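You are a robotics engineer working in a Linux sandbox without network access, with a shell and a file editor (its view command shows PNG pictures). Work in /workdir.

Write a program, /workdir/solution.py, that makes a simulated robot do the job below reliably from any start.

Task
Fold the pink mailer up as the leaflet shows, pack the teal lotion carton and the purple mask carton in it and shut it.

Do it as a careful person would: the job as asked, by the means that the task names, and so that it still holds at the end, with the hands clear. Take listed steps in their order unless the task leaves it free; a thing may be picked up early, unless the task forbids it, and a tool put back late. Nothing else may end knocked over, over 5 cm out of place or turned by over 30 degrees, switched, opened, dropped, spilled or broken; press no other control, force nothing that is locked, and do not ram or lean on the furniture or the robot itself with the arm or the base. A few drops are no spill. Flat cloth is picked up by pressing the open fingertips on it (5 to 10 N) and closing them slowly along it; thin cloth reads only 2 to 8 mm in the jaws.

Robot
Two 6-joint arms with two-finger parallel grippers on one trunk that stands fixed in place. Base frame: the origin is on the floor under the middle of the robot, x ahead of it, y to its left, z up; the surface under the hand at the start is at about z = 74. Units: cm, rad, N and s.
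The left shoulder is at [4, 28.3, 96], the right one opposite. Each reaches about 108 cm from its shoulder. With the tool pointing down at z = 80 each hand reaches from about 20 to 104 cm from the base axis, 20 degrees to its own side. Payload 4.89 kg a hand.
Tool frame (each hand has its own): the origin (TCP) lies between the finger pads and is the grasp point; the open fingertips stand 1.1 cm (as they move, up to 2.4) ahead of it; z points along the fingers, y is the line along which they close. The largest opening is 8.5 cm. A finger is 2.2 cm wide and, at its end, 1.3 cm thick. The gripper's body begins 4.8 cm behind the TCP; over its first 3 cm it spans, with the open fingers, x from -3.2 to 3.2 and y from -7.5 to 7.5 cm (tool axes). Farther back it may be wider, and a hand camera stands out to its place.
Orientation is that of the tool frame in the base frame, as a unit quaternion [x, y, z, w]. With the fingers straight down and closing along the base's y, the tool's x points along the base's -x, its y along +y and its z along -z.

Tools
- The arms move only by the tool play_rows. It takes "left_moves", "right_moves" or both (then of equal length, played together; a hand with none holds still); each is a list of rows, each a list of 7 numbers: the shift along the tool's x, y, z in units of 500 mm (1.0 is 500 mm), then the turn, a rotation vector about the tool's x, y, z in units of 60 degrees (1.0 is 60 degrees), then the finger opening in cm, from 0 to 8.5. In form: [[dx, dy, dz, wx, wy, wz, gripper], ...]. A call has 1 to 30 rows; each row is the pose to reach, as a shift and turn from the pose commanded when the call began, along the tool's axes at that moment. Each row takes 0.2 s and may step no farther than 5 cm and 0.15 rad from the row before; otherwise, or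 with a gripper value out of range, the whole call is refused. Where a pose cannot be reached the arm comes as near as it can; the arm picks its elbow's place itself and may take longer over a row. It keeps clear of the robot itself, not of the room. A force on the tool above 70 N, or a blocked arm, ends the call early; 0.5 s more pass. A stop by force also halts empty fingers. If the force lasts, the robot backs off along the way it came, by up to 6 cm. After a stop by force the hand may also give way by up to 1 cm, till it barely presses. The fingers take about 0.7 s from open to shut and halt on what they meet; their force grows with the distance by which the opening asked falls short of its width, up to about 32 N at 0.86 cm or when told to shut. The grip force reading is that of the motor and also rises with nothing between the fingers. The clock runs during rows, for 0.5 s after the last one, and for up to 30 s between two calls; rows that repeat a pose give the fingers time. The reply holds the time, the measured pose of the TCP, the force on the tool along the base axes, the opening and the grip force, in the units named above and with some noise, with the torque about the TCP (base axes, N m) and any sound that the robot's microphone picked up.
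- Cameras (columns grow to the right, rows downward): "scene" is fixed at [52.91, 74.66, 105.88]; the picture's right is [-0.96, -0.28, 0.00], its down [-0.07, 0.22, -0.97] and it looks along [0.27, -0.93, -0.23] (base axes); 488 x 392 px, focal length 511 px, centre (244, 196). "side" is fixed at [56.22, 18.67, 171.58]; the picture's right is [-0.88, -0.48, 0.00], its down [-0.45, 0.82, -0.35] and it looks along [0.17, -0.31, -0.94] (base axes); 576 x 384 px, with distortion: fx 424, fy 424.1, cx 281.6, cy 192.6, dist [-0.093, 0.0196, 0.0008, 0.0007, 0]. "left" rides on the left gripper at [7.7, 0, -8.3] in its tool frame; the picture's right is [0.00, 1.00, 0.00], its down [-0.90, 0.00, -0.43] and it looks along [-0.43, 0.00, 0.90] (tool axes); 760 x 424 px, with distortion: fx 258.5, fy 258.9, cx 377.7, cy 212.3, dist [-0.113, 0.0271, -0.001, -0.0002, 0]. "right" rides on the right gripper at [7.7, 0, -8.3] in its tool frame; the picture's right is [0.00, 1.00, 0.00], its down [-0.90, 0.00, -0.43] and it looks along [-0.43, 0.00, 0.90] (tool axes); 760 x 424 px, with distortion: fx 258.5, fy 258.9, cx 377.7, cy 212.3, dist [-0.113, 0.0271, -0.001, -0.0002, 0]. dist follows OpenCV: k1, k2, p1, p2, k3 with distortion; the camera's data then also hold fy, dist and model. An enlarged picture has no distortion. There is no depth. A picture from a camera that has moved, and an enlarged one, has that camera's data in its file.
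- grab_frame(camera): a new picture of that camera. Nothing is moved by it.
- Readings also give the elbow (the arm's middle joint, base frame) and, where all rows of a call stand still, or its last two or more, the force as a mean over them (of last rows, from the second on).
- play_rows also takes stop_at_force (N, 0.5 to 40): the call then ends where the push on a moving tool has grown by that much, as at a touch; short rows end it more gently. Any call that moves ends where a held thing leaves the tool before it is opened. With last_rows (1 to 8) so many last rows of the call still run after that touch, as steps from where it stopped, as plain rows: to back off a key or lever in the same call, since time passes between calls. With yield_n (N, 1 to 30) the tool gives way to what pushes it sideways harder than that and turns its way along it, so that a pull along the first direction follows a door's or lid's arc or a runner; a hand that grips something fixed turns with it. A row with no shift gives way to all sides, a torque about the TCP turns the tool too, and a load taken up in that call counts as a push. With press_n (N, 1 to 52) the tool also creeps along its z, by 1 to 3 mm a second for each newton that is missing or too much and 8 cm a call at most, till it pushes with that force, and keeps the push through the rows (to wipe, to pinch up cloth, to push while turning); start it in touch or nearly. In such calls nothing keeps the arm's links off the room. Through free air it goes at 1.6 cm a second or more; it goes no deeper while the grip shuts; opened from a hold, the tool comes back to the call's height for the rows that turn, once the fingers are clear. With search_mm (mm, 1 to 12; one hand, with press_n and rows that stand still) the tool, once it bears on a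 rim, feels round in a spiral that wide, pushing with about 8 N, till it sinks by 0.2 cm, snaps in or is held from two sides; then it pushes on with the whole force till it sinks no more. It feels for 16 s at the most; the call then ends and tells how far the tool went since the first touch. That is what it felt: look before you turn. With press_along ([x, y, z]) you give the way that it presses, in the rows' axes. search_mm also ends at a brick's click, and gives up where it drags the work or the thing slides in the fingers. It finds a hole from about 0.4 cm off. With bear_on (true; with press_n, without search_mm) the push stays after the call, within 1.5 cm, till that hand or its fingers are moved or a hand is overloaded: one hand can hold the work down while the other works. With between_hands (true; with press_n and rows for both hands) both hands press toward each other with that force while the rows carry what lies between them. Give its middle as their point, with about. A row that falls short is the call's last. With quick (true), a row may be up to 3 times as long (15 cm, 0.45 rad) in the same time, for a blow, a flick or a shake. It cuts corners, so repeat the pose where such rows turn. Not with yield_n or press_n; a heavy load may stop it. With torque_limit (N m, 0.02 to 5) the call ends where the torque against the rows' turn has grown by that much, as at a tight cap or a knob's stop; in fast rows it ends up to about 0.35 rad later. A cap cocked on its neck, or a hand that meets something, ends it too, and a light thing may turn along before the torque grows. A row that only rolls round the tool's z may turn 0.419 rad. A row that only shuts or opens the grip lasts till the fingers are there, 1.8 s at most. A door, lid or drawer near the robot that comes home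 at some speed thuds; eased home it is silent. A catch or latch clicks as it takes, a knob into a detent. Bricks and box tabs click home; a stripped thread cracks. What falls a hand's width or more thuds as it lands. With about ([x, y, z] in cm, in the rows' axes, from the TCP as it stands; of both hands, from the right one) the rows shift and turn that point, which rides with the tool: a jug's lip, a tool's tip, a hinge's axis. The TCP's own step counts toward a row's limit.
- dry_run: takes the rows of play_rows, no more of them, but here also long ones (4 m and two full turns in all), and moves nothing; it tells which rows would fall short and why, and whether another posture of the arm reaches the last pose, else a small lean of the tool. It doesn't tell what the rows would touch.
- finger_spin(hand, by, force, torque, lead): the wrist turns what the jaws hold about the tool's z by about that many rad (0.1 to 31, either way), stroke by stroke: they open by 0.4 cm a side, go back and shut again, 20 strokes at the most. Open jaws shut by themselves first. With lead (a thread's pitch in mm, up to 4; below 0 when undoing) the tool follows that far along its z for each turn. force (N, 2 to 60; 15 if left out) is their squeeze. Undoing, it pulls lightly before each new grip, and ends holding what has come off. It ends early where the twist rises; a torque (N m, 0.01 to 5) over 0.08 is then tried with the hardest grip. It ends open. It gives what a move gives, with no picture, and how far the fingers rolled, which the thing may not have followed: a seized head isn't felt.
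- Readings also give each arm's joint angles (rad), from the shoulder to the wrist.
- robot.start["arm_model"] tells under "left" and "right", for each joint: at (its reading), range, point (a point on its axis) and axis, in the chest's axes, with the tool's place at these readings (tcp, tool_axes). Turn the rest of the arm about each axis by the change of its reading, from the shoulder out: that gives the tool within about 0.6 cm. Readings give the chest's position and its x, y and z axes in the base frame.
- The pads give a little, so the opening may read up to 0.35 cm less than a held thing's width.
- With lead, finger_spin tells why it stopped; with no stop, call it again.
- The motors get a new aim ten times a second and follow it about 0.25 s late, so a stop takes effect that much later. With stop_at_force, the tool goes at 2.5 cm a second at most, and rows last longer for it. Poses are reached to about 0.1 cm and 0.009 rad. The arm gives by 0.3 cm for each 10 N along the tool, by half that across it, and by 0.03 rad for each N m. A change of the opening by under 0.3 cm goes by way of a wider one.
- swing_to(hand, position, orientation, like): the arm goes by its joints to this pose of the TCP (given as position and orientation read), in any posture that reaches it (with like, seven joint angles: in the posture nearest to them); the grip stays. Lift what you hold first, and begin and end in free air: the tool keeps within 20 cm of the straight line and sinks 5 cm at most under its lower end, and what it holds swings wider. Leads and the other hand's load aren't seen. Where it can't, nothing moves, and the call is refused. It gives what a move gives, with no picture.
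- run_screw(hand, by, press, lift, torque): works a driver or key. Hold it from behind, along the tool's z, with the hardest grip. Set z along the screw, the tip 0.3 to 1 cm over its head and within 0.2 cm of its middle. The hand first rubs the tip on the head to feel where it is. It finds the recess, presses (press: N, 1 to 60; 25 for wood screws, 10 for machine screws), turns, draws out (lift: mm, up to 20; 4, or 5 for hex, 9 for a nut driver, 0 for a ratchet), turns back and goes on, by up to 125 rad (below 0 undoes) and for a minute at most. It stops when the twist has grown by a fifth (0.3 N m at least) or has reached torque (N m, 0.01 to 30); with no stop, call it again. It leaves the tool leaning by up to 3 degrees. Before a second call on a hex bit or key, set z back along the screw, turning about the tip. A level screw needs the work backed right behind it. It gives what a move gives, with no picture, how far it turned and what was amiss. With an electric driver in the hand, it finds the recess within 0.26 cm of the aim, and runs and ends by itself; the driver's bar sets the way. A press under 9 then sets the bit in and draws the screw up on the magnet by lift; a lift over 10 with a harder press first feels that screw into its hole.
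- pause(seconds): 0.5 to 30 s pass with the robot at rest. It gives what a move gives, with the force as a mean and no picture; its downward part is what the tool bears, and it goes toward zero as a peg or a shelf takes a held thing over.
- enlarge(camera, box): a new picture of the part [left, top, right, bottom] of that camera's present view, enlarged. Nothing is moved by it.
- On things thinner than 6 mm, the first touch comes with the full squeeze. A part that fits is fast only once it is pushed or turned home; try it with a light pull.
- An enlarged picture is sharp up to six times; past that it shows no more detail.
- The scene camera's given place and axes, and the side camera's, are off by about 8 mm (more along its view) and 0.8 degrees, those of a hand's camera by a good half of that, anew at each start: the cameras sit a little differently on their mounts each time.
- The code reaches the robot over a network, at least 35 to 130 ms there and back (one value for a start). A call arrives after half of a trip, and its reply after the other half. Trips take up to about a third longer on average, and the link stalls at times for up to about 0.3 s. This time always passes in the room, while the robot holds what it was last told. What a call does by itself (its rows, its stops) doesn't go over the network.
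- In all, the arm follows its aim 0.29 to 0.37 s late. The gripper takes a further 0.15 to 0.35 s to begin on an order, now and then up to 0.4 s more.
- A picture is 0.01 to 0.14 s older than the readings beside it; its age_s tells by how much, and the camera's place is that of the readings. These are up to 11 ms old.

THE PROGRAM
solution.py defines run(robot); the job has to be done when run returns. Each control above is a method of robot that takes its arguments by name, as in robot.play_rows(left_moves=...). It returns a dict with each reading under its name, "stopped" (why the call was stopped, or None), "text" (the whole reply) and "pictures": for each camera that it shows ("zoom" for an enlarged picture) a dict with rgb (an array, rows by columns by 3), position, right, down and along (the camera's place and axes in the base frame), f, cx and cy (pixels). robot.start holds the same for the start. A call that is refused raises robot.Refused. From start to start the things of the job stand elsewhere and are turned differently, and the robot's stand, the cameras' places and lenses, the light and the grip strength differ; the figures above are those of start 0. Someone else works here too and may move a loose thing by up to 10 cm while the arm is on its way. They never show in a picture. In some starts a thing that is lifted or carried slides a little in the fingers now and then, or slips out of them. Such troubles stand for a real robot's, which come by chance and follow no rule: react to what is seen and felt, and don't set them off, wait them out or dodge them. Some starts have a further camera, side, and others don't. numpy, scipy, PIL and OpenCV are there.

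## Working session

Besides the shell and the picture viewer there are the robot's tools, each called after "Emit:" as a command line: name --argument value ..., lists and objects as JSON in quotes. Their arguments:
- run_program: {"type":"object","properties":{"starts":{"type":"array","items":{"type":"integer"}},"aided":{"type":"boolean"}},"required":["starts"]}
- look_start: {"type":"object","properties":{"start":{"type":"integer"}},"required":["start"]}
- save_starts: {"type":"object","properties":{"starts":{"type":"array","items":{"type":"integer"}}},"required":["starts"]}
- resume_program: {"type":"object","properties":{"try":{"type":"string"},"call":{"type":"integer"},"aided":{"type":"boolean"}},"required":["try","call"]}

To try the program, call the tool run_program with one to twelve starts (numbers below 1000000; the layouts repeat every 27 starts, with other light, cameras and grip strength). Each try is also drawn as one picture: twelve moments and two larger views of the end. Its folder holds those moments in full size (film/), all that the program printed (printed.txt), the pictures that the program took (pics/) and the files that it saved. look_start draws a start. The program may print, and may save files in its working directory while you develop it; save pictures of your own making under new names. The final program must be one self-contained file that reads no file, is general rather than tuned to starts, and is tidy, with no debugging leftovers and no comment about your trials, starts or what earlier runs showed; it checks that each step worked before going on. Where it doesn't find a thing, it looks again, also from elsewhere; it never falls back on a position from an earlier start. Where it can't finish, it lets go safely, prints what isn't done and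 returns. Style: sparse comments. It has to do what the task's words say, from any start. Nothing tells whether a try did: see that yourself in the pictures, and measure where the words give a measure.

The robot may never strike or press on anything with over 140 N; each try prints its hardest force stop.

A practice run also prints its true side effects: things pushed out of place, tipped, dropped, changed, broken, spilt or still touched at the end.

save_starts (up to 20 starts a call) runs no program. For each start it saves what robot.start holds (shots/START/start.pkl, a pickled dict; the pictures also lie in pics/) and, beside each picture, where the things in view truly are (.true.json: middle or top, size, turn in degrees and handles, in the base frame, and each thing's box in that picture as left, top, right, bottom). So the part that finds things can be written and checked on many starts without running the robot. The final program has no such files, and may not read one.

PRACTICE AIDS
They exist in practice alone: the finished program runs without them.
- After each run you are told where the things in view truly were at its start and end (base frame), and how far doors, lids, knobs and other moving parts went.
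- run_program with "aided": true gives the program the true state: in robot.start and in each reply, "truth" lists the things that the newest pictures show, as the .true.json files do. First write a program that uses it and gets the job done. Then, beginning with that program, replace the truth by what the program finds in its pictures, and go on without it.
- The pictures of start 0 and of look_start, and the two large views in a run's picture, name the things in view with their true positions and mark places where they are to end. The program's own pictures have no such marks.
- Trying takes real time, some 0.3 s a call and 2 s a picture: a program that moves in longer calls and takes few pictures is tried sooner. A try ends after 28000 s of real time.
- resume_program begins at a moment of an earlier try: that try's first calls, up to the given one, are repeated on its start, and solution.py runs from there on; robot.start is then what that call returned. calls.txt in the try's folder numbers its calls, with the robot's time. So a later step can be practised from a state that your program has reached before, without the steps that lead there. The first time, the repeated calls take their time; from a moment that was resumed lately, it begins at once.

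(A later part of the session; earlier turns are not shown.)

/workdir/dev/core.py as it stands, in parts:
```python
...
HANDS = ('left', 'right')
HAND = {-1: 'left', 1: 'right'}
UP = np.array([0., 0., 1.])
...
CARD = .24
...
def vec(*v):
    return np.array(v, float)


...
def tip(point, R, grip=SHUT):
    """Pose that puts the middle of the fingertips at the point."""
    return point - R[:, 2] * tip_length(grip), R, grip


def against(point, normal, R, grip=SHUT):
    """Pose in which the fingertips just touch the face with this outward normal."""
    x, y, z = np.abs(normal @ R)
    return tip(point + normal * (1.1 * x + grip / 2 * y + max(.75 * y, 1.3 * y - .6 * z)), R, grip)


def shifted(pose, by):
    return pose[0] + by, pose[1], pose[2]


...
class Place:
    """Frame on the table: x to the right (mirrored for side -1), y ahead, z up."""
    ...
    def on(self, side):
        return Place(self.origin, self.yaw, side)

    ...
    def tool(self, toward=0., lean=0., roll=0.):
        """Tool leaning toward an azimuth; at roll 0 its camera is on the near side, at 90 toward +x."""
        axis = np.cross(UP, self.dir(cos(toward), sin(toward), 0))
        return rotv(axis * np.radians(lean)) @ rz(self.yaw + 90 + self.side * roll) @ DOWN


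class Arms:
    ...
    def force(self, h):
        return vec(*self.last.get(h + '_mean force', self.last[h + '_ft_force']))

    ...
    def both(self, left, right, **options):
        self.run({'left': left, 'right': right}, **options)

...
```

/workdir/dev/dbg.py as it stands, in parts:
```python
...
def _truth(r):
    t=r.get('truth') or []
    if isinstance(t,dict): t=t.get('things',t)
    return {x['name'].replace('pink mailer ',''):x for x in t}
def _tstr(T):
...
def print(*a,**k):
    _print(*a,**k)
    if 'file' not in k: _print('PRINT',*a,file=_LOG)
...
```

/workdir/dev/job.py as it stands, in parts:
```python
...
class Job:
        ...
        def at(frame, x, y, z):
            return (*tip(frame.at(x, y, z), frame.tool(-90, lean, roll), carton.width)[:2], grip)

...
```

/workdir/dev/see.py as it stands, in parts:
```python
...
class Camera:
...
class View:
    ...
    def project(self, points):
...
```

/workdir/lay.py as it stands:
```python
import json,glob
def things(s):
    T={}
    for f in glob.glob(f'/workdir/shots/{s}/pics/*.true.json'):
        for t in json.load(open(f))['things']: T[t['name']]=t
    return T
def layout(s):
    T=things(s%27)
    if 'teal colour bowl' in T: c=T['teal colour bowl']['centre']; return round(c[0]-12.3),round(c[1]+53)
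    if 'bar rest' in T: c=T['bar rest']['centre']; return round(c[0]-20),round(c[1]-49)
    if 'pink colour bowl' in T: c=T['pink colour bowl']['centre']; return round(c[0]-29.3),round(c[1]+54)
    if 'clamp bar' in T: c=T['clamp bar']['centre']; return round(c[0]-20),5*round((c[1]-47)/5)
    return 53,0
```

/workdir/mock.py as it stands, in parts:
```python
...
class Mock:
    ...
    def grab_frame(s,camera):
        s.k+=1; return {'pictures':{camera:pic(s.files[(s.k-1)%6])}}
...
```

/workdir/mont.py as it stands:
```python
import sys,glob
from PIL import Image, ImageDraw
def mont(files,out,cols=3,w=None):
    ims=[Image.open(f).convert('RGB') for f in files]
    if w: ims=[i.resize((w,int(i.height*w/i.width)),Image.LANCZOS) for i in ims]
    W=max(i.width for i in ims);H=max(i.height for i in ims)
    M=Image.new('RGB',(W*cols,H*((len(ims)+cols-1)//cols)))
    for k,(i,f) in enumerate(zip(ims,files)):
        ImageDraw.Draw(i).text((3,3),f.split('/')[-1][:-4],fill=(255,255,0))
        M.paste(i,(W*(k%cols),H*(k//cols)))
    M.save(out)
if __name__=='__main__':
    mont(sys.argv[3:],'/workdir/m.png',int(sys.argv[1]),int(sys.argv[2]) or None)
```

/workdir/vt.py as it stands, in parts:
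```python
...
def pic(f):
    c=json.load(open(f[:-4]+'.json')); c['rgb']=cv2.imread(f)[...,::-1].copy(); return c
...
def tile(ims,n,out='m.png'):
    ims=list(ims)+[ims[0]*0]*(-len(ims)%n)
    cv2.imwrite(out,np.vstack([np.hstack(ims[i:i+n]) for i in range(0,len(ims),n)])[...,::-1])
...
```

View /workdir/m.png

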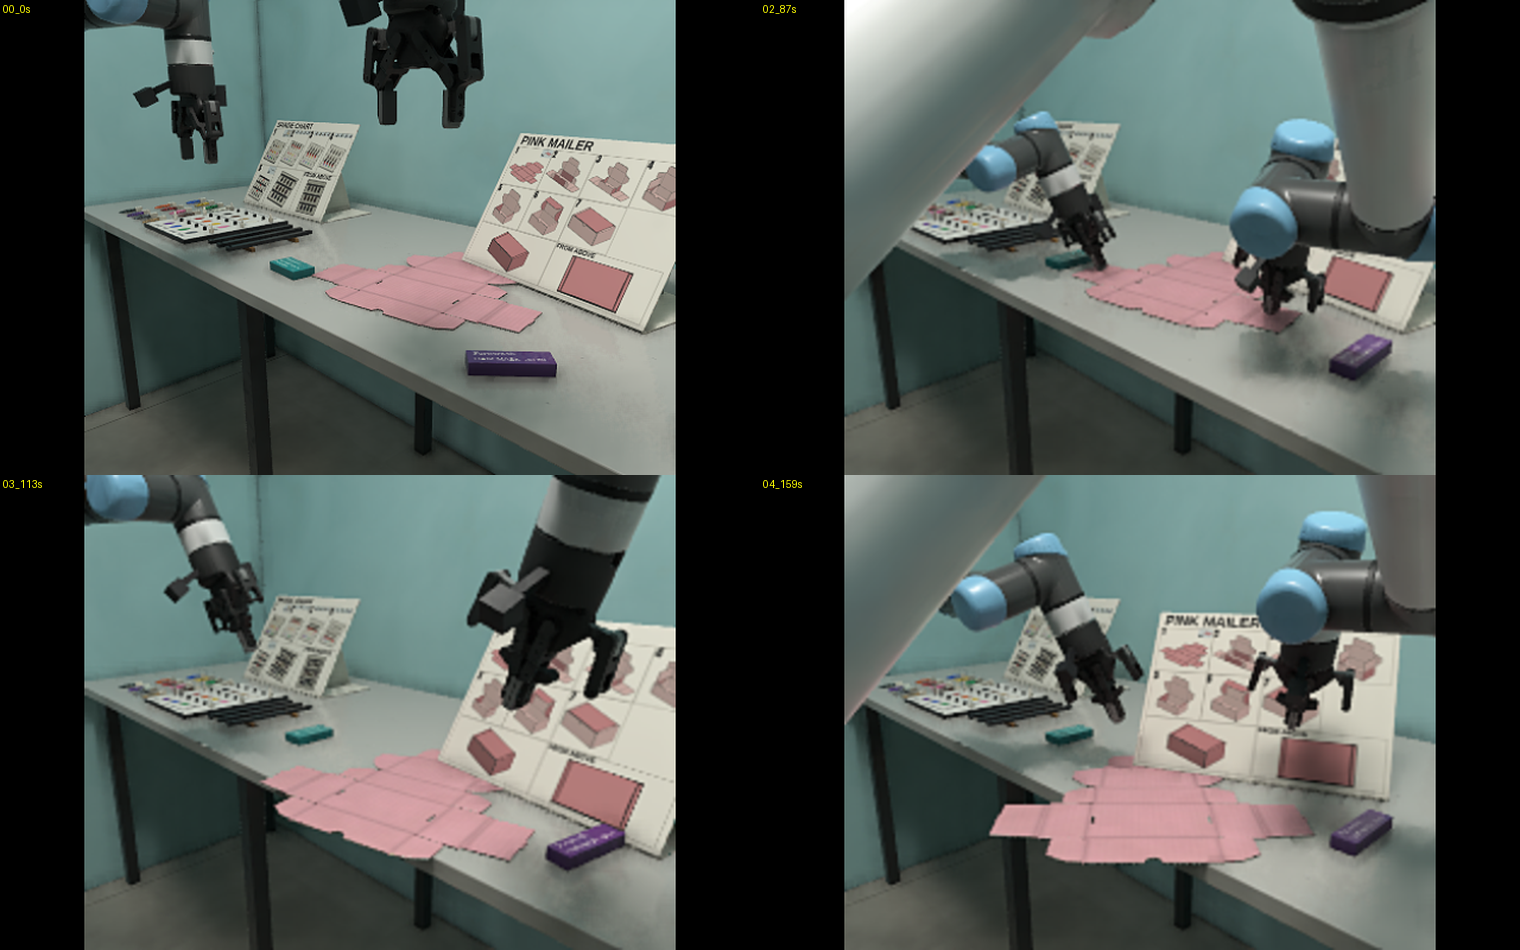

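```bash
cd /workdir && cat ortho.py; cat vt.py | head -60; ls shots | tr '\n' ' '; ls runs | tr '\n' ' '
```

```text
import json,numpy as np,cv2,sys
sys.path.insert(0,'dev'); from lib0 import *
def load(f):
    c=json.load(open(f[:-4]+'.json')); c={k:(np.array(v) if isinstance(v,list) else v) for k,v in c.items()}
    c['rgb']=cv2.imread(f)[...,::-1].copy(); return c
def plane(c,O,ex,ey,xr,yr,ppc,grid=1):
    xs=np.arange(xr[0],xr[1],1/ppc); ys=np.arange(yr[1],yr[0],-1/ppc)
    X,Y=np.meshgrid(xs,ys); P=O+X[...,None]*ex+Y[...,None]*ey
    u=project(c,P).astype(np.float32); im=cv2.remap(c['rgb'],u[...,0],u[...,1],cv2.INTER_CUBIC)
    if grid:
        o=im.copy()
        for x in range(int(np.ceil(xr[0])),int(xr[1])+1,grid):
            px=int(round((x-xr[0])*ppc)); cv2.line(o,(px,0),(px,im.shape[0]),(255,255,0) if x%5==0 else (0,255,255),1)
            if x%5==0: cv2.putText(im,str(x),(px+2,12),0,.45,(255,0,0),1); cv2.putText(o,str(x),(px+2,12),0,.45,(255,0,0),1)
        for y in range(int(np.ceil(yr[0])),int(yr[1])+1,grid):
            py=int(round((yr[1]-y)*ppc)); cv2.line(o,(0,py),(im.shape[1],py),(255,255,0) if y%5==0 else (0,255,255),1)
            if y%5==0: cv2.putText(im,str(y),(2,py-2),0,.45,(255,0,0),1); cv2.putText(o,str(y),(2,py-2),0,.45,(255,0,0),1)
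        im=cv2.addWeighted(im,.7,o,.3,0)
    return im
import glob,json,time,sys
exec(open('/workdir/dev/core.py').read()); exec(open('/workdir/dev/see.py').read())
np.set_printoptions(precision=2, suppress=True, linewidth=170)
from lay import things,layout
def pic(f):
    c=json.load(open(f[:-4]+'.json')); c['rgb']=cv2.imread(f)[...,::-1].copy(); return c
def views_of(files,cams=None):
    cams=cams or {h:Camera() for h in HANDS}; o=[]
    for f in files:
        p=pic(f); v=View(p,cams['left' if 'left' in f else 'right']); v.rgb=p['rgb']; o.append(v)
    return o,cams
def overlay(v,items,zoom=1,crop=None):
    im=cv2.resize(v.rgb,None,fx=zoom,fy=zoom,interpolation=cv2.INTER_CUBIC); P=[]
    for shape,st in items:
        keep,skin,px,n=border(shape,st,v); k2,_,found,_,_=edges(shape,st,v,3); P+=list(v.project(shape.rim(st)))
        for p in px: cv2.circle(im,tuple(np.round(((p+.5)*zoom-.5)*8).astype(int)),8,(0,0,255),-1,cv2.LINE_AA,3)
        for p in found: cv2.circle(im,tuple(np.round(((p+.5)*zoom-.5)*8).astype(int)),6,(255,255,0),-1,cv2.LINE_AA,3)
    if crop:
        c=(np.min(P,0)+np.max(P,0))/2*zoom; im=cv2.getRectSubPix(im,crop,tuple(map(float,c)))
    return im
def tile(ims,n,out='m.png'):
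    ims=list(ims)+[ims[0]*0]*(-len(ims)%n)
    cv2.imwrite(out,np.vstack([np.hstack(ims[i:i+n]) for i in range(0,len(ims),n)])[...,::-1])
def fmt(st): return ' '.join(f'{k}={v:.2f}' for k,v in st.items())
0 1 10 11 12 13 14 15 16 17 18 19 2 20 21 22 23 24 25 26 3 4 5 6 7 8 9 003_start1 004_start7 005_start6 006_start7 007_start7 008_start7 009_start7 010_start7 011_start7 012_start7 013_start5 014_start5 015_start5 016_start5 017_start5 018_start5 019_start5 020_start5 021_start5 022_start5 023_start5 024_start5 025_start5 026_start5 027_start5 028_start5 029_start5 030_start5 031_start13 031_start17 031_start2 031_start23 032_start5 033_start17 034_start17 
```

```bash
cd /workdir && cat > t5.py <<'P'
exec(open('vt.py').read())
ims=[]
for s in (0,4,6,13,14,17,18,22,23):
    T=things(s); m=T['pink mailer']
    best=None
    for cam in ('scene','side'):
        f=f'shots/{s}/pics/000_{cam}.png'
        import os
        if not os.path.exists(f): continue
        p=pic(f); v=View(p,Camera())
        c=Place([*m['centre'][:2],74],m['yaw']).at(0,20,0)
        u=v.project(c[None])[0]
        im=cv2.getRectSubPix(p['rgb'],(130,100),(float(u[0]),float(u[1])))
        im=cv2.resize(im,None,fx=2.4,fy=2.4,interpolation=cv2.INTER_CUBIC)
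        cv2.putText(im,f'{s} {cam}',(5,20),0,.7,(0,0,255),2); ims.append(im)
    print(s,m['centre'],m['yaw'],layout(s))
tile(ims,5)
P
python3 t5.py
```

```text
0 [77.7, -6.1, 74.3] -59.0 (58, 0)
4 [73.4, -2.7, 74.2] -25.0 (53, 0)
6 [69.4, -6.4, 74.2] -95.0 (53, -5)
13 [77.7, 0.1, 74.2] -127.0 (53, 10)
14 [81.1, 16.7, 74.2] 160.0 (63, 15)
17 [79.0, 14.4, 74.3] -81.0 (58, 15)
18 [79.7, -14.8, 74.3] -17.0 (53, 5)
22 [75.5, 1.2, 74.2] -69.0 (53, 0)
23 [80.5, 20.6, 74.3] -137.0 (53, 10)
```

View /workdir/m.png

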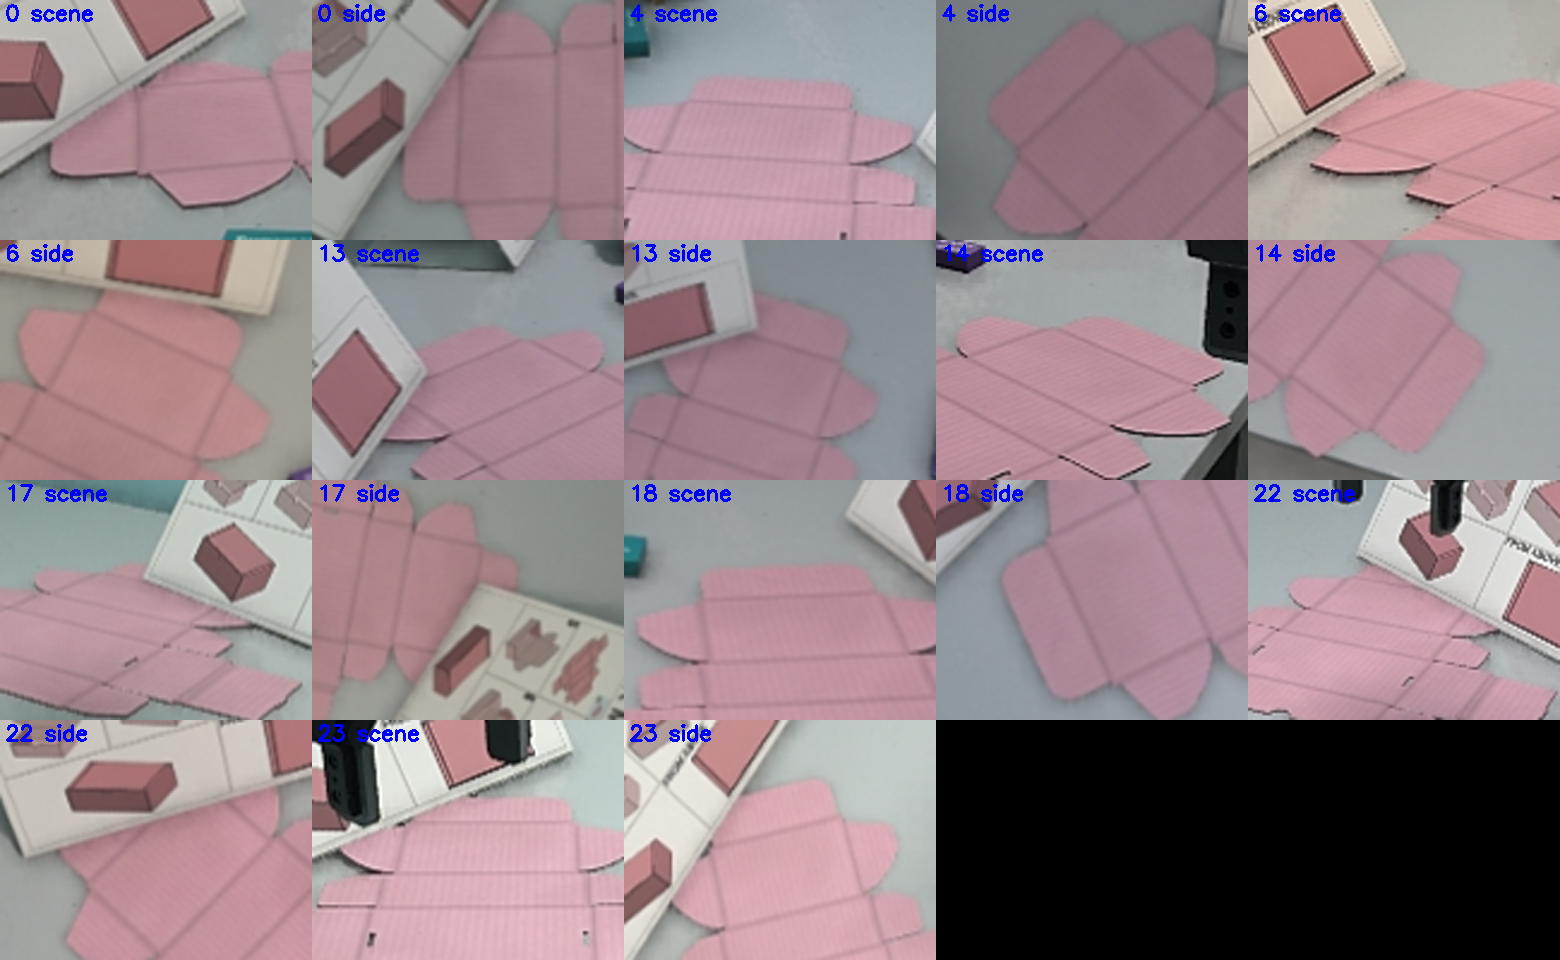

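```bash
cd /workdir
cat > dev/e9.py <<'P'

np.set_printoptions(precision=1, suppress=True, linewidth=170)
def run(robot):
    arms=Arms(robot)
    def truth(r):
        t=r.get('truth') or []
        if isinstance(t,dict): t=t.get('things',t)
        return {x['name']:x for x in t}
    floor=Place([60,0,74])
    arms.both(*([tip(floor.on(s).at(25,-2,22),floor.on(s).tool(-20,25))] for s in HAND),settle=6)
    m=truth(robot.grab_frame(camera='scene'))['pink mailer']; b=Place([*m['centre'][:2],74],m['yaw'])
    pts=[b.at(x,y,CARD) for x,y in [(18.5, 0), (-18.5, 0), (12, 0), (-12, 0), (0, -8.5), (6, -8.5), (-6, -8.5), (6, 8), (-6, 8), (6, 0), (-6, 0)]]
    pts=[p for p in pts if 69<p[0]<82]
    a=max(pts,key=lambda p:p[1]); c=min(pts,key=lambda p:p[1])
    ws=[against(p,UP,floor.on(s).tool(-45,24)) for s,p in zip(HAND,(a,c))]
    arms.both(*([shifted(w,9*UP),shifted(w,.7*UP)] for w in ws),settle=2)
    arms.both(*([arms.aim[h]] for h in HANDS),settle=8,press_n=10)
    print(m['centre'],m['yaw'],*[arms.force(h) for h in HANDS])
    for k in range(3):
        arms.both(*([shifted(arms.aim[h],vec(-3,0,0))] for h in HANDS),step=.5,press_n=10)
        m=truth(arms.last).get('pink mailer',m)
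        print(m['centre'],m['yaw'],*[arms.force(h) for h in HANDS])
    arms.both(*([shifted(arms.aim[h],r*UP) for r in (.8,1.8,10)] for h in HANDS))
    arms.both(*([tip(floor.on(s).at(25,-2,22),floor.on(s).tool(-20,25))] for s in HAND),settle=2)
    robot.grab_frame(camera='scene')
    for h in HANDS: robot.grab_frame(camera=h)
P
cat dev/core.py dev/e9.py > solution.py
```

```text
(no output)
```

Emit:
run_program --starts '[0,13,22,23]' --aided true

```text
start 0: the program ran to its end; ended at 20 s after 12 calls; force stops 0; side effects: none; picture: runs/035_start0/film.png
truly, at the start (base frame, cm): pink mailer middle [77.7, -6.1, 74.3], turned -59.0 degrees; teal lotion carton middle [76.9, 20.4, 74.9], turned -165.0 degrees; pink mailer inside top [78.0, -5.9, 74.4], turned -59.0 degrees; purple mask carton middle [69.4, -35.1, 74.9], turned -21.0 degrees; pink mailer left inner wall middle [68.1, 9.8, 74.1], turned to 0.0 degrees (shut 90.0, open 0.0); pink mailer left wall top middle [69.8, 6.9, 74.1], turned to 0.1 degrees (shut 90.0, open 0.0); pink mailer right front ear middle [76.4, -19.5, 74.4], turned to -0.0 degrees (shut 90.0, open 0.0); pink mailer left outer wall middle [71.5, 4.0, 74.1], turned to 0.7 degrees (shut 90.0, open 0.0); pink mailer front wall middle [70.7, -10.4, 74.3], turned to 0.0 degrees (shut 90.0, open 0.0); pink mailer left front ear middle [65.2, -1.1, 74.2], turned to 0.9 degrees (shut 90.0, open 0.0); pink mailer left back ear middle [79.0, 7.2, 74.2], turned to 0.9 degrees (shut 90.0, open 0.0); teal colour bowl middle [70.3, -53.0, 76.6], turned 20.0 degrees; pink mailer right outer wall middle [83.9, -16.3, 74.4], turned to -0.6 degrees (shut 90.0, open 0.0); pink mailer right wall top middle [85.6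, -19.2, 74.4], turned to -0.2 degrees (shut 90.0, open 0.0); pink mailer right inner wall middle [87.3, -22.0, 74.4], turned to -0.1 degrees (shut 90.0, open 0.0); clamp bar middle [78.0, 44.8, 75.4], turned 0.0 degrees
truly, at the end (base frame, cm): pink mailer middle [73.1, -5.9, 74.3], turned -60.0 degrees; teal lotion carton middle [76.9, 20.4, 74.9], turned -165.0 degrees; pink mailer inside top [73.4, -5.7, 74.4], turned -60.0 degrees; purple mask carton middle [69.4, -35.1, 74.9], turned -21.0 degrees; pink mailer right front ear middle [71.5, -19.2, 74.4], turned to 0.5 degrees (shut 90.0, open 0.0); pink mailer left inner wall middle [63.8, 10.2, 74.2], turned to 0.0 degrees (shut 90.0, open 0.0); pink mailer front wall middle [66.0, -10.0, 74.3], turned to -0.0 degrees (shut 90.0, open 0.0); pink mailer left wall top middle [65.4, 7.4, 74.2], turned to 0.4 degrees (shut 90.0, open 0.0); pink mailer right outer wall middle [79.0, -16.2, 74.4], turned to -0.6 degrees (shut 90.0, open 0.0); pink mailer left outer wall middle [67.1, 4.4, 74.1], turned to 0.7 degrees (shut 90.0, open 0.0); pink mailer right wall top middle [80.7, -19.1, 74.4], turned to -0.2 degrees (shut 90.0, open 0.0); pink mailer right inner wall middle [82.4, -22.0, 74.4], turned to 0.0 degrees (shut 90.0, open 0.0); pink mailer left back ear middle [74.7, 7.5, 74.2], turned to 0.9 degrees (shut 90.0, open 0.0); pink mailer left front ear middle [60.7, -0.6, 74.2], turned to 1.0 degrees (shut 90.0, open 0.0); clamp bar middle [78.0, 44.8, 75.4], turned 0.0 degrees; teal colour bowl middle [70.3, -53.0, 76.6], turned 20.0 degrees
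truly, parts that move: pink mailer left inner wall turns from 90 (shut) to 0 (open) degrees: 0 at the start, 0 to 0 on the way, 0 at the end; pink mailer left wall top turns from 90 (shut) to 0 (open) degrees: 0.1 at the start, 0.1 to 1.2 on the way, 0.4 at the end; pink mailer right front ear turns from 90 (shut) to 0 (open) degrees: -0 at the start, -0 to 1.3 on the way, 0.5 at the end; pink mailer left outer wall turns from 90 (shut) to 0 (open) degrees: 0.7 at the start, -0.1 to 0.8 on the way, 0.7 at the end; pink mailer front wall turns from 90 (shut) to 0 (open) degrees: 0 at the start, -0.1 to 0.1 on the way, -0 at the end; pink mailer left front ear turns from 90 (shut) to 0 (open) degrees: 0.9 at the start, 0.9 to 1.3 on the way, 1 at the end; pink mailer left back ear turns from 90 (shut) to 0 (open) degrees: 0.9 at the start, 0.9 to 0.9 on the way, 0.9 at the end; pink mailer right outer wall turns from 90 (shut) to 0 (open) degrees: -0.6 at the start, -0.6 to 0.1 on the way, -0.6 at the end
[77.7, -6.0, 74.3] -59.0 [-1.2  2.1  5.8] [-2.3 -1.5  6.9]
[76.4, -6.0, 74.2] -60.0 [ 6.1  0.8 14.6] [ 3.8 -1.8 18. ]
[74.8, -6.1, 74.2] -60.0 [ 7.2  0.3 16.7] [-5.4 -5.9 23.5]
[73.3, -6.0, 74.2] -60.0 [ 9.2 -1.  17.2] [ 9.9 -1.  16.4]

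start 13: the program ran to its end; ended at 20 s after 12 calls; force stops 0; side effects: none; picture: runs/035_start13/film.png
truly, at the start (base frame, cm): pink mailer middle [77.7, 0.1, 74.2], turned -127.0 degrees; teal lotion carton middle [69.3, 29.1, 74.9], turned -63.0 degrees; pink mailer inside top [78.0, -0.1, 74.4], turned -127.0 degrees; purple mask carton middle [77.3, -27.7, 74.9], turned -30.0 degrees; pink mailer left front ear middle [77.7, 13.6, 74.2], turned to -0.0 degrees (shut 90.0, open 0.0); clamp bar middle [73.0, 54.8, 75.4], turned 0.0 degrees; teal colour bowl middle [65.3, -43.0, 76.6], turned 20.0 degrees; tint tray middle [67.5, -69.0, 76.6], turned -90.0 degrees; pink mailer front wall middle [71.1, 5.1, 74.2], turned to 0.1 degrees (shut 90.0, open 0.0); clamp bar middle [73.0, 59.0, 75.4], turned 0.0 degrees; bar rest middle [73.0, 59.0, 74.5], turned 0.0 degrees; pink mailer left wall top middle [86.9, 12.3, 74.2], turned to 0.2 degrees (shut 90.0, open 0.0); pink mailer left inner wall middle [88.9, 14.9, 74.2], turned to 0.4 degrees (shut 90.0, open 0.0); pink mailer left outer wall middle [84.8, 9.6, 74.2], turned to -0.7 degrees (shut 90.0, open 0.0)
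truly, at the end (base frame, cm): pink mailer middle [72.7, 0.0, 74.2], turned -131.0 degrees; teal lotion carton middle [69.3, 29.1, 74.9], turned -63.0 degrees; pink mailer inside top [73.0, -0.3, 74.4], turned -131.0 degrees; purple mask carton middle [77.3, -27.7, 74.9], turned -30.0 degrees; pink mailer right inner wall middle [60.6, -14.1, 74.2], turned to 0.1 degrees (shut 90.0, open 0.0); pink mailer right wall top middle [62.7, -11.6, 74.2], turned to 0.2 degrees (shut 90.0, open 0.0); teal colour bowl middle [65.3, -43.0, 76.6], turned 20.0 degrees; pink mailer right outer wall middle [64.9, -9.0, 74.2], turned to -0.2 degrees (shut 90.0, open 0.0); pink mailer right back ear middle [71.8, -13.4, 74.3], turned to 0.1 degrees (shut 90.0, open 0.0); pink mailer left front ear middle [73.6, 13.4, 74.2], turned to 0.0 degrees (shut 90.0, open 0.0); pink mailer right lid wing middle [78.5, -18.2, 74.3], turned to -0.0 degrees (shut 90.0, open 0.0); pink mailer front wall middle [66.5, 5.3, 74.2], turned to -0.0 degrees (shut 90.0, open 0.0); pink mailer right front ear middle [59.6, -2.9, 74.2], turned to 0.7 degrees (shut 90.0, open 0.0); pink colour bowl middle [82.3, -44.0, 76.6], turned -20.0 degrees; pink mailer left outer wall middle [80.5, 9.0, 74.2], turned to -0.6 degrees (shut 90.0, open 0.0); pink mailer left wall top middle [82.7, 11.5, 74.2], turned to 0.2 degrees (shut 90.0, open 0.0)
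truly, parts that move: pink mailer left front ear turns from 90 (shut) to 0 (open) degrees: -0 at the start, -0 to -0 on the way, 0 at the end; pink mailer front wall turns from 90 (shut) to 0 (open) degrees: 0.1 at the start, -0.6 to 0.1 on the way, -0 at the end; pink mailer left wall top turns from 90 (shut) to 0 (open) degrees: 0.2 at the start, 0.1 to 0.2 on the way, 0.2 at the end; pink mailer left inner wall turns from 90 (shut) to 0 (open) degrees: 0.4 at the start, 0.4 to 0.4 on the way, 0.4 at the end; pink mailer left outer wall turns from 90 (shut) to 0 (open) degrees: -0.7 at the start, -0.7 to 0 on the way, -0.6 at the end; pink mailer right inner wall turns from 90 (shut) to 0 (open) degrees: 0.1 at the start, 0.1 to 0.1 on the way, 0.1 at the end; pink mailer right wall top turns from 90 (shut) to 0 (open) degrees: 0.2 at the start, 0.1 to 0.2 on the way, 0.2 at the end; pink mailer right outer wall turns from 90 (shut) to 0 (open) degrees: -0.2 at the start, -0.2 to 0.5 on the way, -0.2 at the end
[77.6, 0.1, 74.2] -127.0 [-2.1  1.4  6.8] [-1.4 -1.9  6.3]
[77.0, 0.0, 74.2] -127.0 [-1.7  3.8 20.1] [ 5.6 -0.7 19. ]
[75.5, 0.0, 74.2] -128.0 [ 4.  -1.3 11.5] [ 6.3 -0.7 17.1]
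[73.0, 0.0, 74.2] -131.0 [ 9.6  0.1 16.9] [ 7.8  1.  17.4]

start 22: the program ran to its end; ended at 20 s after 12 calls; force stops 0; side effects: none; picture: runs/035_start22/film.png
truly, at the start (base frame, cm): pink mailer middle [75.5, 1.2, 74.2], turned -69.0 degrees; teal lotion carton middle [72.1, 31.4, 74.9], turned 124.0 degrees; pink mailer inside top [75.9, 1.3, 74.4], turned -69.0 degrees; purple mask carton middle [84.4, -27.0, 74.9], turned 89.0 degrees; pink mailer left inner wall middle [69.0, 18.6, 74.1], turned to -0.0 degrees (shut 90.0, open 0.0); pink mailer right front ear middle [71.7, -11.7, 74.4], turned to -0.0 degrees (shut 90.0, open 0.0); pink mailer left wall top middle [70.1, 15.5, 74.1], turned to 0.0 degrees (shut 90.0, open 0.0); clamp bar middle [73.0, 44.8, 75.4], turned 0.0 degrees; pink mailer left front ear middle [64.2, 8.4, 74.2], turned to 0.7 degrees (shut 90.0, open 0.0); pink mailer left outer wall middle [71.3, 12.3, 74.1], turned to 0.7 degrees (shut 90.0, open 0.0); clamp bar middle [73.0, 49.0, 75.4], turned 0.0 degrees; pink mailer front wall middle [67.9, -1.7, 74.2], turned to -0.0 degrees (shut 90.0, open 0.0); bar rest middle [73.0, 49.0, 74.5], turned 0.0 degrees; pink mailer right wall top middle [80.9, -13.2, 74.3], turned to -0.0 degrees (shut 90.0, open 0.0); pink mailer right inner wall middle [82.0, -16.2, 74.2], turned to -0.0 degrees (shut 90.0, open 0.0); pink mailer right outer wall middle [79.7, -10.0, 74.3], turned to -1.3 degrees (shut 90.0, open 0.0)
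truly, at the end (base frame, cm): pink mailer middle [71.3, 0.7, 74.3], turned -69.0 degrees; teal lotion carton middle [72.1, 31.4, 74.9], turned 124.0 degrees; pink mailer inside top [71.6, 0.8, 74.4], turned -69.0 degrees; purple mask carton middle [84.3, -27.0, 74.9], turned 90.0 degrees; pink mailer left inner wall middle [64.7, 18.1, 74.2], turned to 0.1 degrees (shut 90.0, open 0.0); pink mailer left wall top middle [65.9, 15.0, 74.1], turned to -0.1 degrees (shut 90.0, open 0.0); pink mailer right front ear middle [67.5, -12.2, 74.4], turned to 0.1 degrees (shut 90.0, open 0.0); pink mailer left outer wall middle [67.1, 11.8, 74.1], turned to 0.7 degrees (shut 90.0, open 0.0); pink mailer left front ear middle [59.9, 7.9, 74.2], turned to 0.7 degrees (shut 90.0, open 0.0); pink mailer left back ear middle [75.0, 13.6, 74.2], turned to 0.9 degrees (shut 90.0, open 0.0); pink mailer right inner wall middle [77.8, -16.7, 74.3], turned to 0.4 degrees (shut 90.0, open 0.0); pink mailer right wall top middle [76.7, -13.6, 74.3], turned to 0.4 degrees (shut 90.0, open 0.0); clamp bar middle [73.0, 44.8, 75.4], turned 0.0 degrees; pink mailer right outer wall middle [75.5, -10.4, 74.3], turned to -1.3 degrees (shut 90.0, open 0.0); pink mailer front wall middle [63.6, -2.2, 74.3], turned to 0.2 degrees (shut 90.0, open 0.0); teal colour bowl middle [65.3, -53.0, 76.6], turned 20.0 degrees
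truly, parts that move: pink mailer left inner wall turns from 90 (shut) to 0 (open) degrees: -0 at the start, -0 to 0.4 on the way, 0.1 at the end; pink mailer right front ear turns from 90 (shut) to 0 (open) degrees: -0 at the start, -0 to 0.1 on the way, 0.1 at the end; pink mailer left wall top turns from 90 (shut) to 0 (open) degrees: 0 at the start, -0.4 to 0 on the way, -0.1 at the end; pink mailer left front ear turns from 90 (shut) to 0 (open) degrees: 0.7 at the start, 0.7 to 0.7 on the way, 0.7 at the end; pink mailer left outer wall turns from 90 (shut) to 0 (open) degrees: 0.7 at the start, 0 to 0.8 on the way, 0.7 at the end; pink mailer front wall turns from 90 (shut) to 0 (open) degrees: -0 at the start, -0 to 0.2 on the way, 0.2 at the end; pink mailer right wall top turns from 90 (shut) to 0 (open) degrees: -0 at the start, -0 to 1.4 on the way, 0.4 at the end; pink mailer right inner wall turns from 90 (shut) to 0 (open) degrees: -0 at the start, -0 to 0.8 on the way, 0.4 at the end
[76.2, 1.0, 74.2] -70.0 [-1.6  2.2  5.4] [-1.6 -1.5  5.9]
[75.4, 0.9, 74.1] -69.0 [ 7.1  1.2 13.9] [ 3.5 -3.2 18.1]
[73.2, 0.8, 74.2] -69.0 [ 7.5  2.2 16.7] [ 6.5 -3.9 17.2]
[70.6, 0.8, 74.2] -69.0 [ 8.3  0.7 15. ] [ 5.2 -2.5 18.3]

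start 23: the program ran to its end; ended at 21 s after 12 calls; force stops 0; side effects: none; picture: runs/035_start23/film.png
truly, at the start (base frame, cm): pink mailer middle [80.5, 20.6, 74.3], turned -137.0 degrees; teal lotion carton middle [70.3, 46.1, 74.9], turned 68.0 degrees; pink mailer inside top [80.8, 20.3, 74.5], turned -137.0 degrees; purple mask carton middle [67.7, -4.5, 74.9], turned -128.0 degrees; clamp bar middle [73.0, 54.8, 75.4], turned 0.0 degrees; pink mailer right inner wall middle [66.8, 8.0, 74.2], turned to 0.1 degrees (shut 90.0, open 0.0); clamp bar middle [73.0, 59.0, 75.4], turned 0.0 degrees; bar rest middle [73.0, 59.0, 74.5], turned 0.0 degrees; pink mailer right wall top middle [69.2, 10.2, 74.2], turned to 0.1 degrees (shut 90.0, open 0.0); pink mailer front wall middle [75.0, 26.6, 74.3], turned to 0.0 degrees (shut 90.0, open 0.0); clamp bar middle [73.0, 63.2, 75.4], turned 0.0 degrees; pink mailer right front ear middle [67.1, 19.2, 74.2], turned to 1.1 degrees (shut 90.0, open 0.0); pink mailer right outer wall middle [71.7, 12.5, 74.2], turned to 1.0 degrees (shut 90.0, open 0.0); pink mailer left front ear middle [82.9, 33.8, 74.5], turned to -0.0 degrees (shut 90.0, open 0.0); pink mailer right back ear middle [78.0, 7.3, 74.2], turned to 1.2 degrees (shut 90.0, open 0.0); pink mailer right lid wing middle [84.2, 1.9, 74.2], turned to 0.7 degrees (shut 90.0, open 0.0)
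truly, at the end (base frame, cm): pink mailer middle [74.9, 20.8, 74.3], turned -140.0 degrees; teal lotion carton middle [70.3, 46.1, 74.9], turned 68.0 degrees; pink mailer inside top [75.2, 20.5, 74.5], turned -140.0 degrees; purple mask carton middle [67.7, -4.5, 74.9], turned -128.0 degrees; pink mailer right front ear middle [61.5, 20.1, 74.2], turned to 1.2 degrees (shut 90.0, open 0.0); pink mailer front wall middle [69.7, 27.1, 74.3], turned to -0.0 degrees (shut 90.0, open 0.0); pink mailer right outer wall middle [65.8, 13.2, 74.2], turned to 1.1 degrees (shut 90.0, open 0.0); teal colour bowl middle [65.3, -43.0, 76.6], turned 20.0 degrees; pink mailer right wall top middle [63.2, 11.0, 74.1], turned to 0.2 degrees (shut 90.0, open 0.0); pink mailer right inner wall middle [60.7, 8.9, 74.2], turned to -0.0 degrees (shut 90.0, open 0.0); pink mailer left front ear middle [78.0, 33.9, 74.5], turned to -0.0 degrees (shut 90.0, open 0.0); pink mailer right back ear middle [71.9, 7.7, 74.2], turned to 1.3 degrees (shut 90.0, open 0.0); pink mailer back wall middle [80.2, 14.5, 74.3], turned to -0.2 degrees (shut 90.0, open 0.0); pink mailer left outer wall middle [84.0, 28.5, 74.5], turned to -0.7 degrees (shut 90.0, open 0.0); pink colour bowl middle [82.3, -44.0, 76.6], turned -20.0 degrees; pink mailer left wall top middle [86.6, 30.7, 74.5], turned to -0.2 degrees (shut 90.0, open 0.0)
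truly, parts that move: pink mailer right inner wall turns from 90 (shut) to 0 (open) degrees: 0.1 at the start, -0.2 to 0.1 on the way, -0 at the end; pink mailer right wall top turns from 90 (shut) to 0 (open) degrees: 0.1 at the start, -0.1 to 0.2 on the way, 0.2 at the end; pink mailer front wall turns from 90 (shut) to 0 (open) degrees: 0 at the start, -0.4 to 0 on the way, -0 at the end; pink mailer right front ear turns from 90 (shut) to 0 (open) degrees: 1.1 at the start, 1 to 1.6 on the way, 1.2 at the end; pink mailer right outer wall turns from 90 (shut) to 0 (open) degrees: 1 at the start, 0.4 to 1.1 on the way, 1.1 at the end; pink mailer left front ear turns from 90 (shut) to 0 (open) degrees: -0 at the start, -0 to -0 on the way, -0 at the end; pink mailer right back ear turns from 90 (shut) to 0 (open) degrees: 1.2 at the start, 0.3 to 1.4 on the way, 1.3 at the end; pink mailer right lid wing turns from 90 (shut) to 0 (open) degrees: 0.7 at the start, 0.3 to 0.7 on the way, 0.5 at the end
[80.6, 20.6, 74.3] -138.0 [-2.6  0.9  6.8] [-1.8 -2.1  6.2]
[79.6, 20.8, 74.2] -139.0 [-1.   2.3 20.2] [ 5.  -3.7 16.5]
[77.3, 20.8, 74.2] -139.0 [ 3.3  0.7 11.9] [ 5.5 -1.1 14.1]
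[74.9, 20.8, 74.2] -139.0 [ 0.1  1.9 18.7] [ 5.6 -3.1 17.9]
```

```bash
cd /workdir && python3 - <<'P'
import glob,cv2,numpy as np
ims=[]
for s in (0,13,22,23):
    fs=sorted(glob.glob(f'runs/035_start{s}/pics/*scene.png'))
    a,b=cv2.imread(fs[1]),cv2.imread(fs[-1])
    ims.append(cv2.addWeighted(a,.5,b,.5,0))
ims=[cv2.resize(i,None,fx=1.5,fy=1.5,interpolation=cv2.INTER_CUBIC) for i in ims]
cv2.imwrite('m.png',np.vstack([np.hstack(ims[:2]),np.hstack(ims[2:])]))
P
```

```text
(no output)
```

View /workdir/m.png

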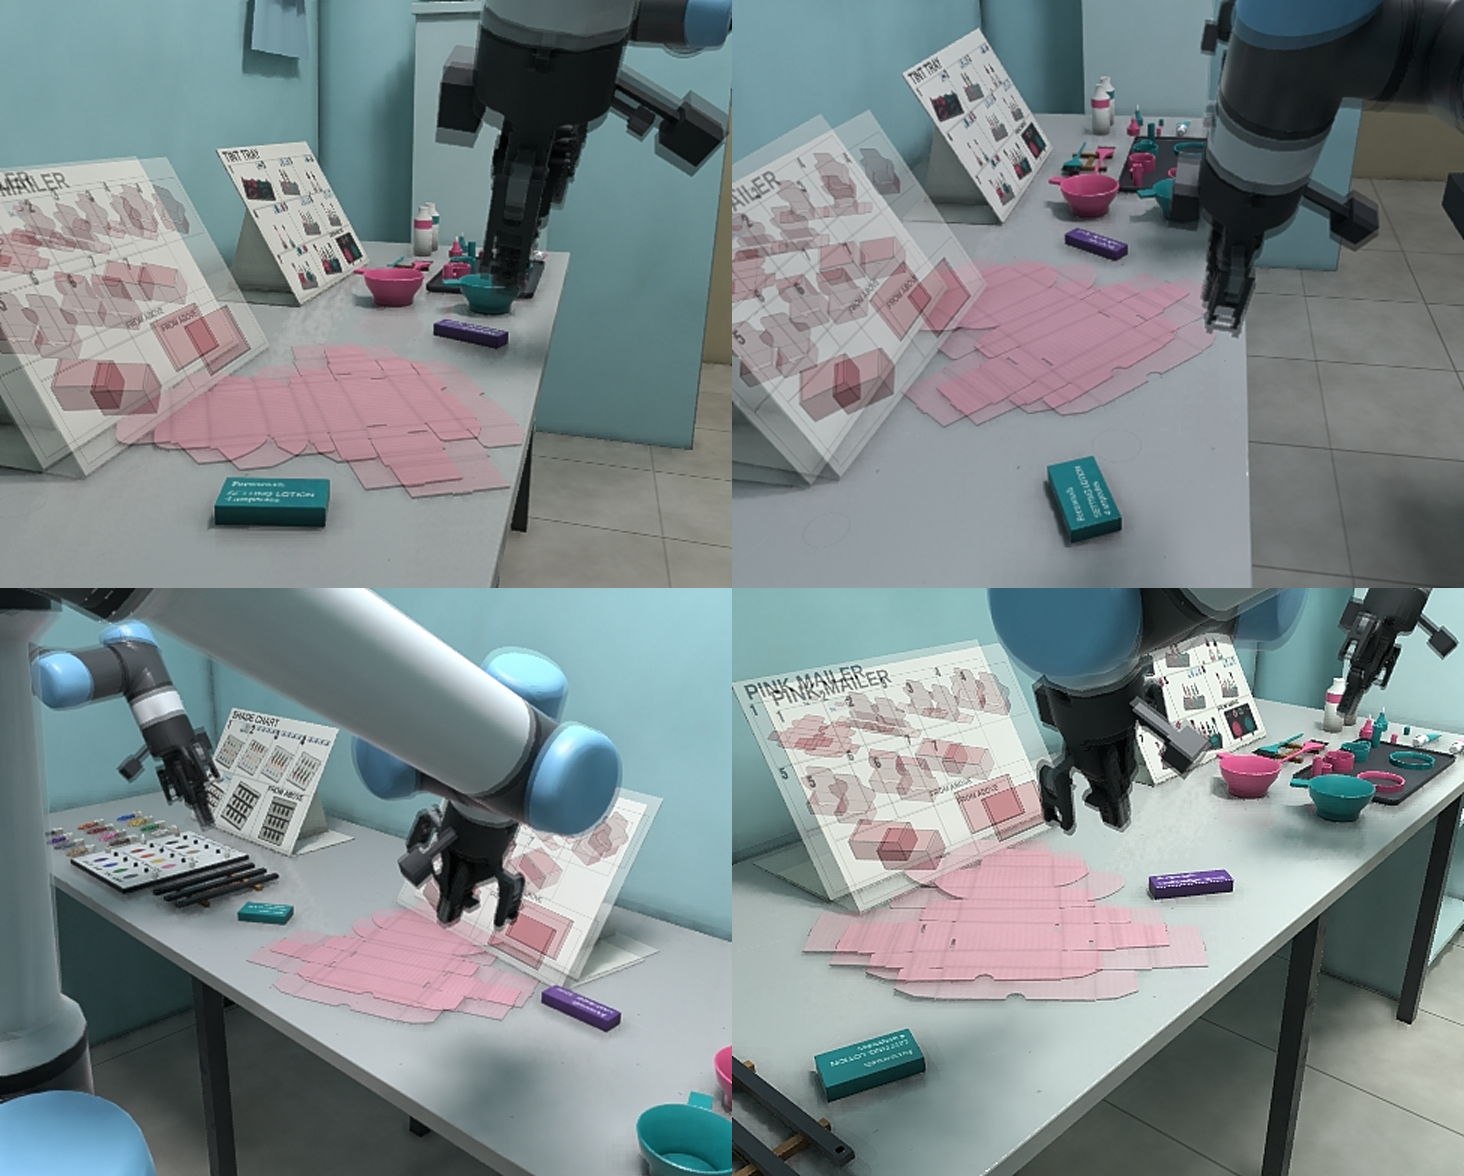

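```bash
cd /workdir && python3 mont.py 3 500 shots/5/pics/000_scene.png $(ls runs/030_start5/film/*.png | sed -n '1p;12p') shots/7/pics/000_scene.png $(ls runs/012_start7/film/*.png | sed -n '1p;12p')
```

```text
(no output)
```

View /workdir/m.png

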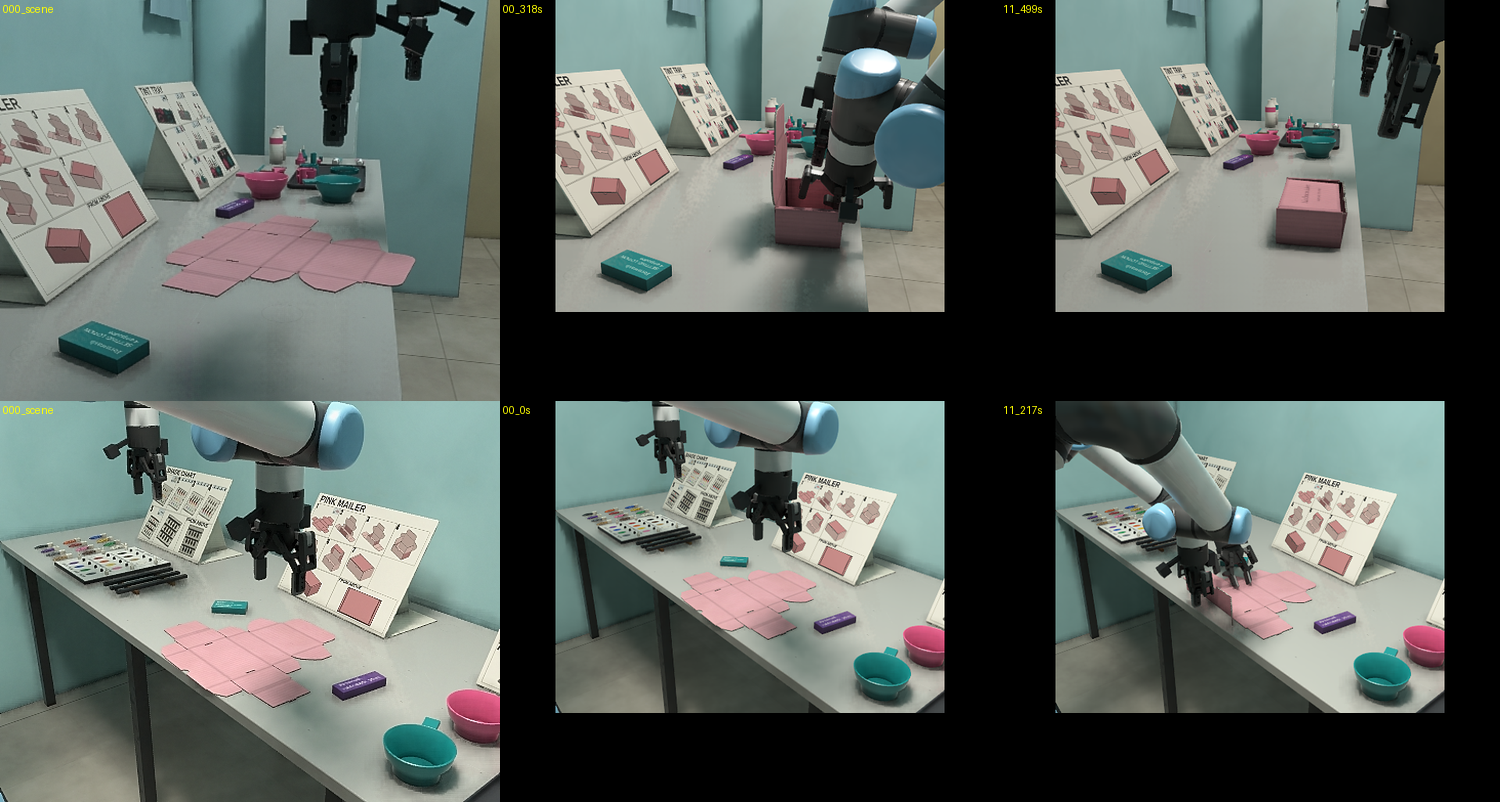

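```bash
cd /workdir && ls runs/031_start2/pics runs/031_start13/pics | grep png | tr '\n' ' '; P=runs/034_start17/pics; python3 mont.py 2 760 $P/002_left.png $P/003_right.png $P/006_left.png $P/007_right.png $P/010_left.png $P/011_right.png
```

```text
000_left.png 000_right.png 000_scene.png 000_side.png 002_left.png 003_right.png 006_left.png 007_right.png 010_left.png 011_right.png 000_left.png 000_right.png 000_scene.png 000_side.png 002_left.png 003_right.png 006_left.png 007_right.png 010_left.png 011_right.png 
```

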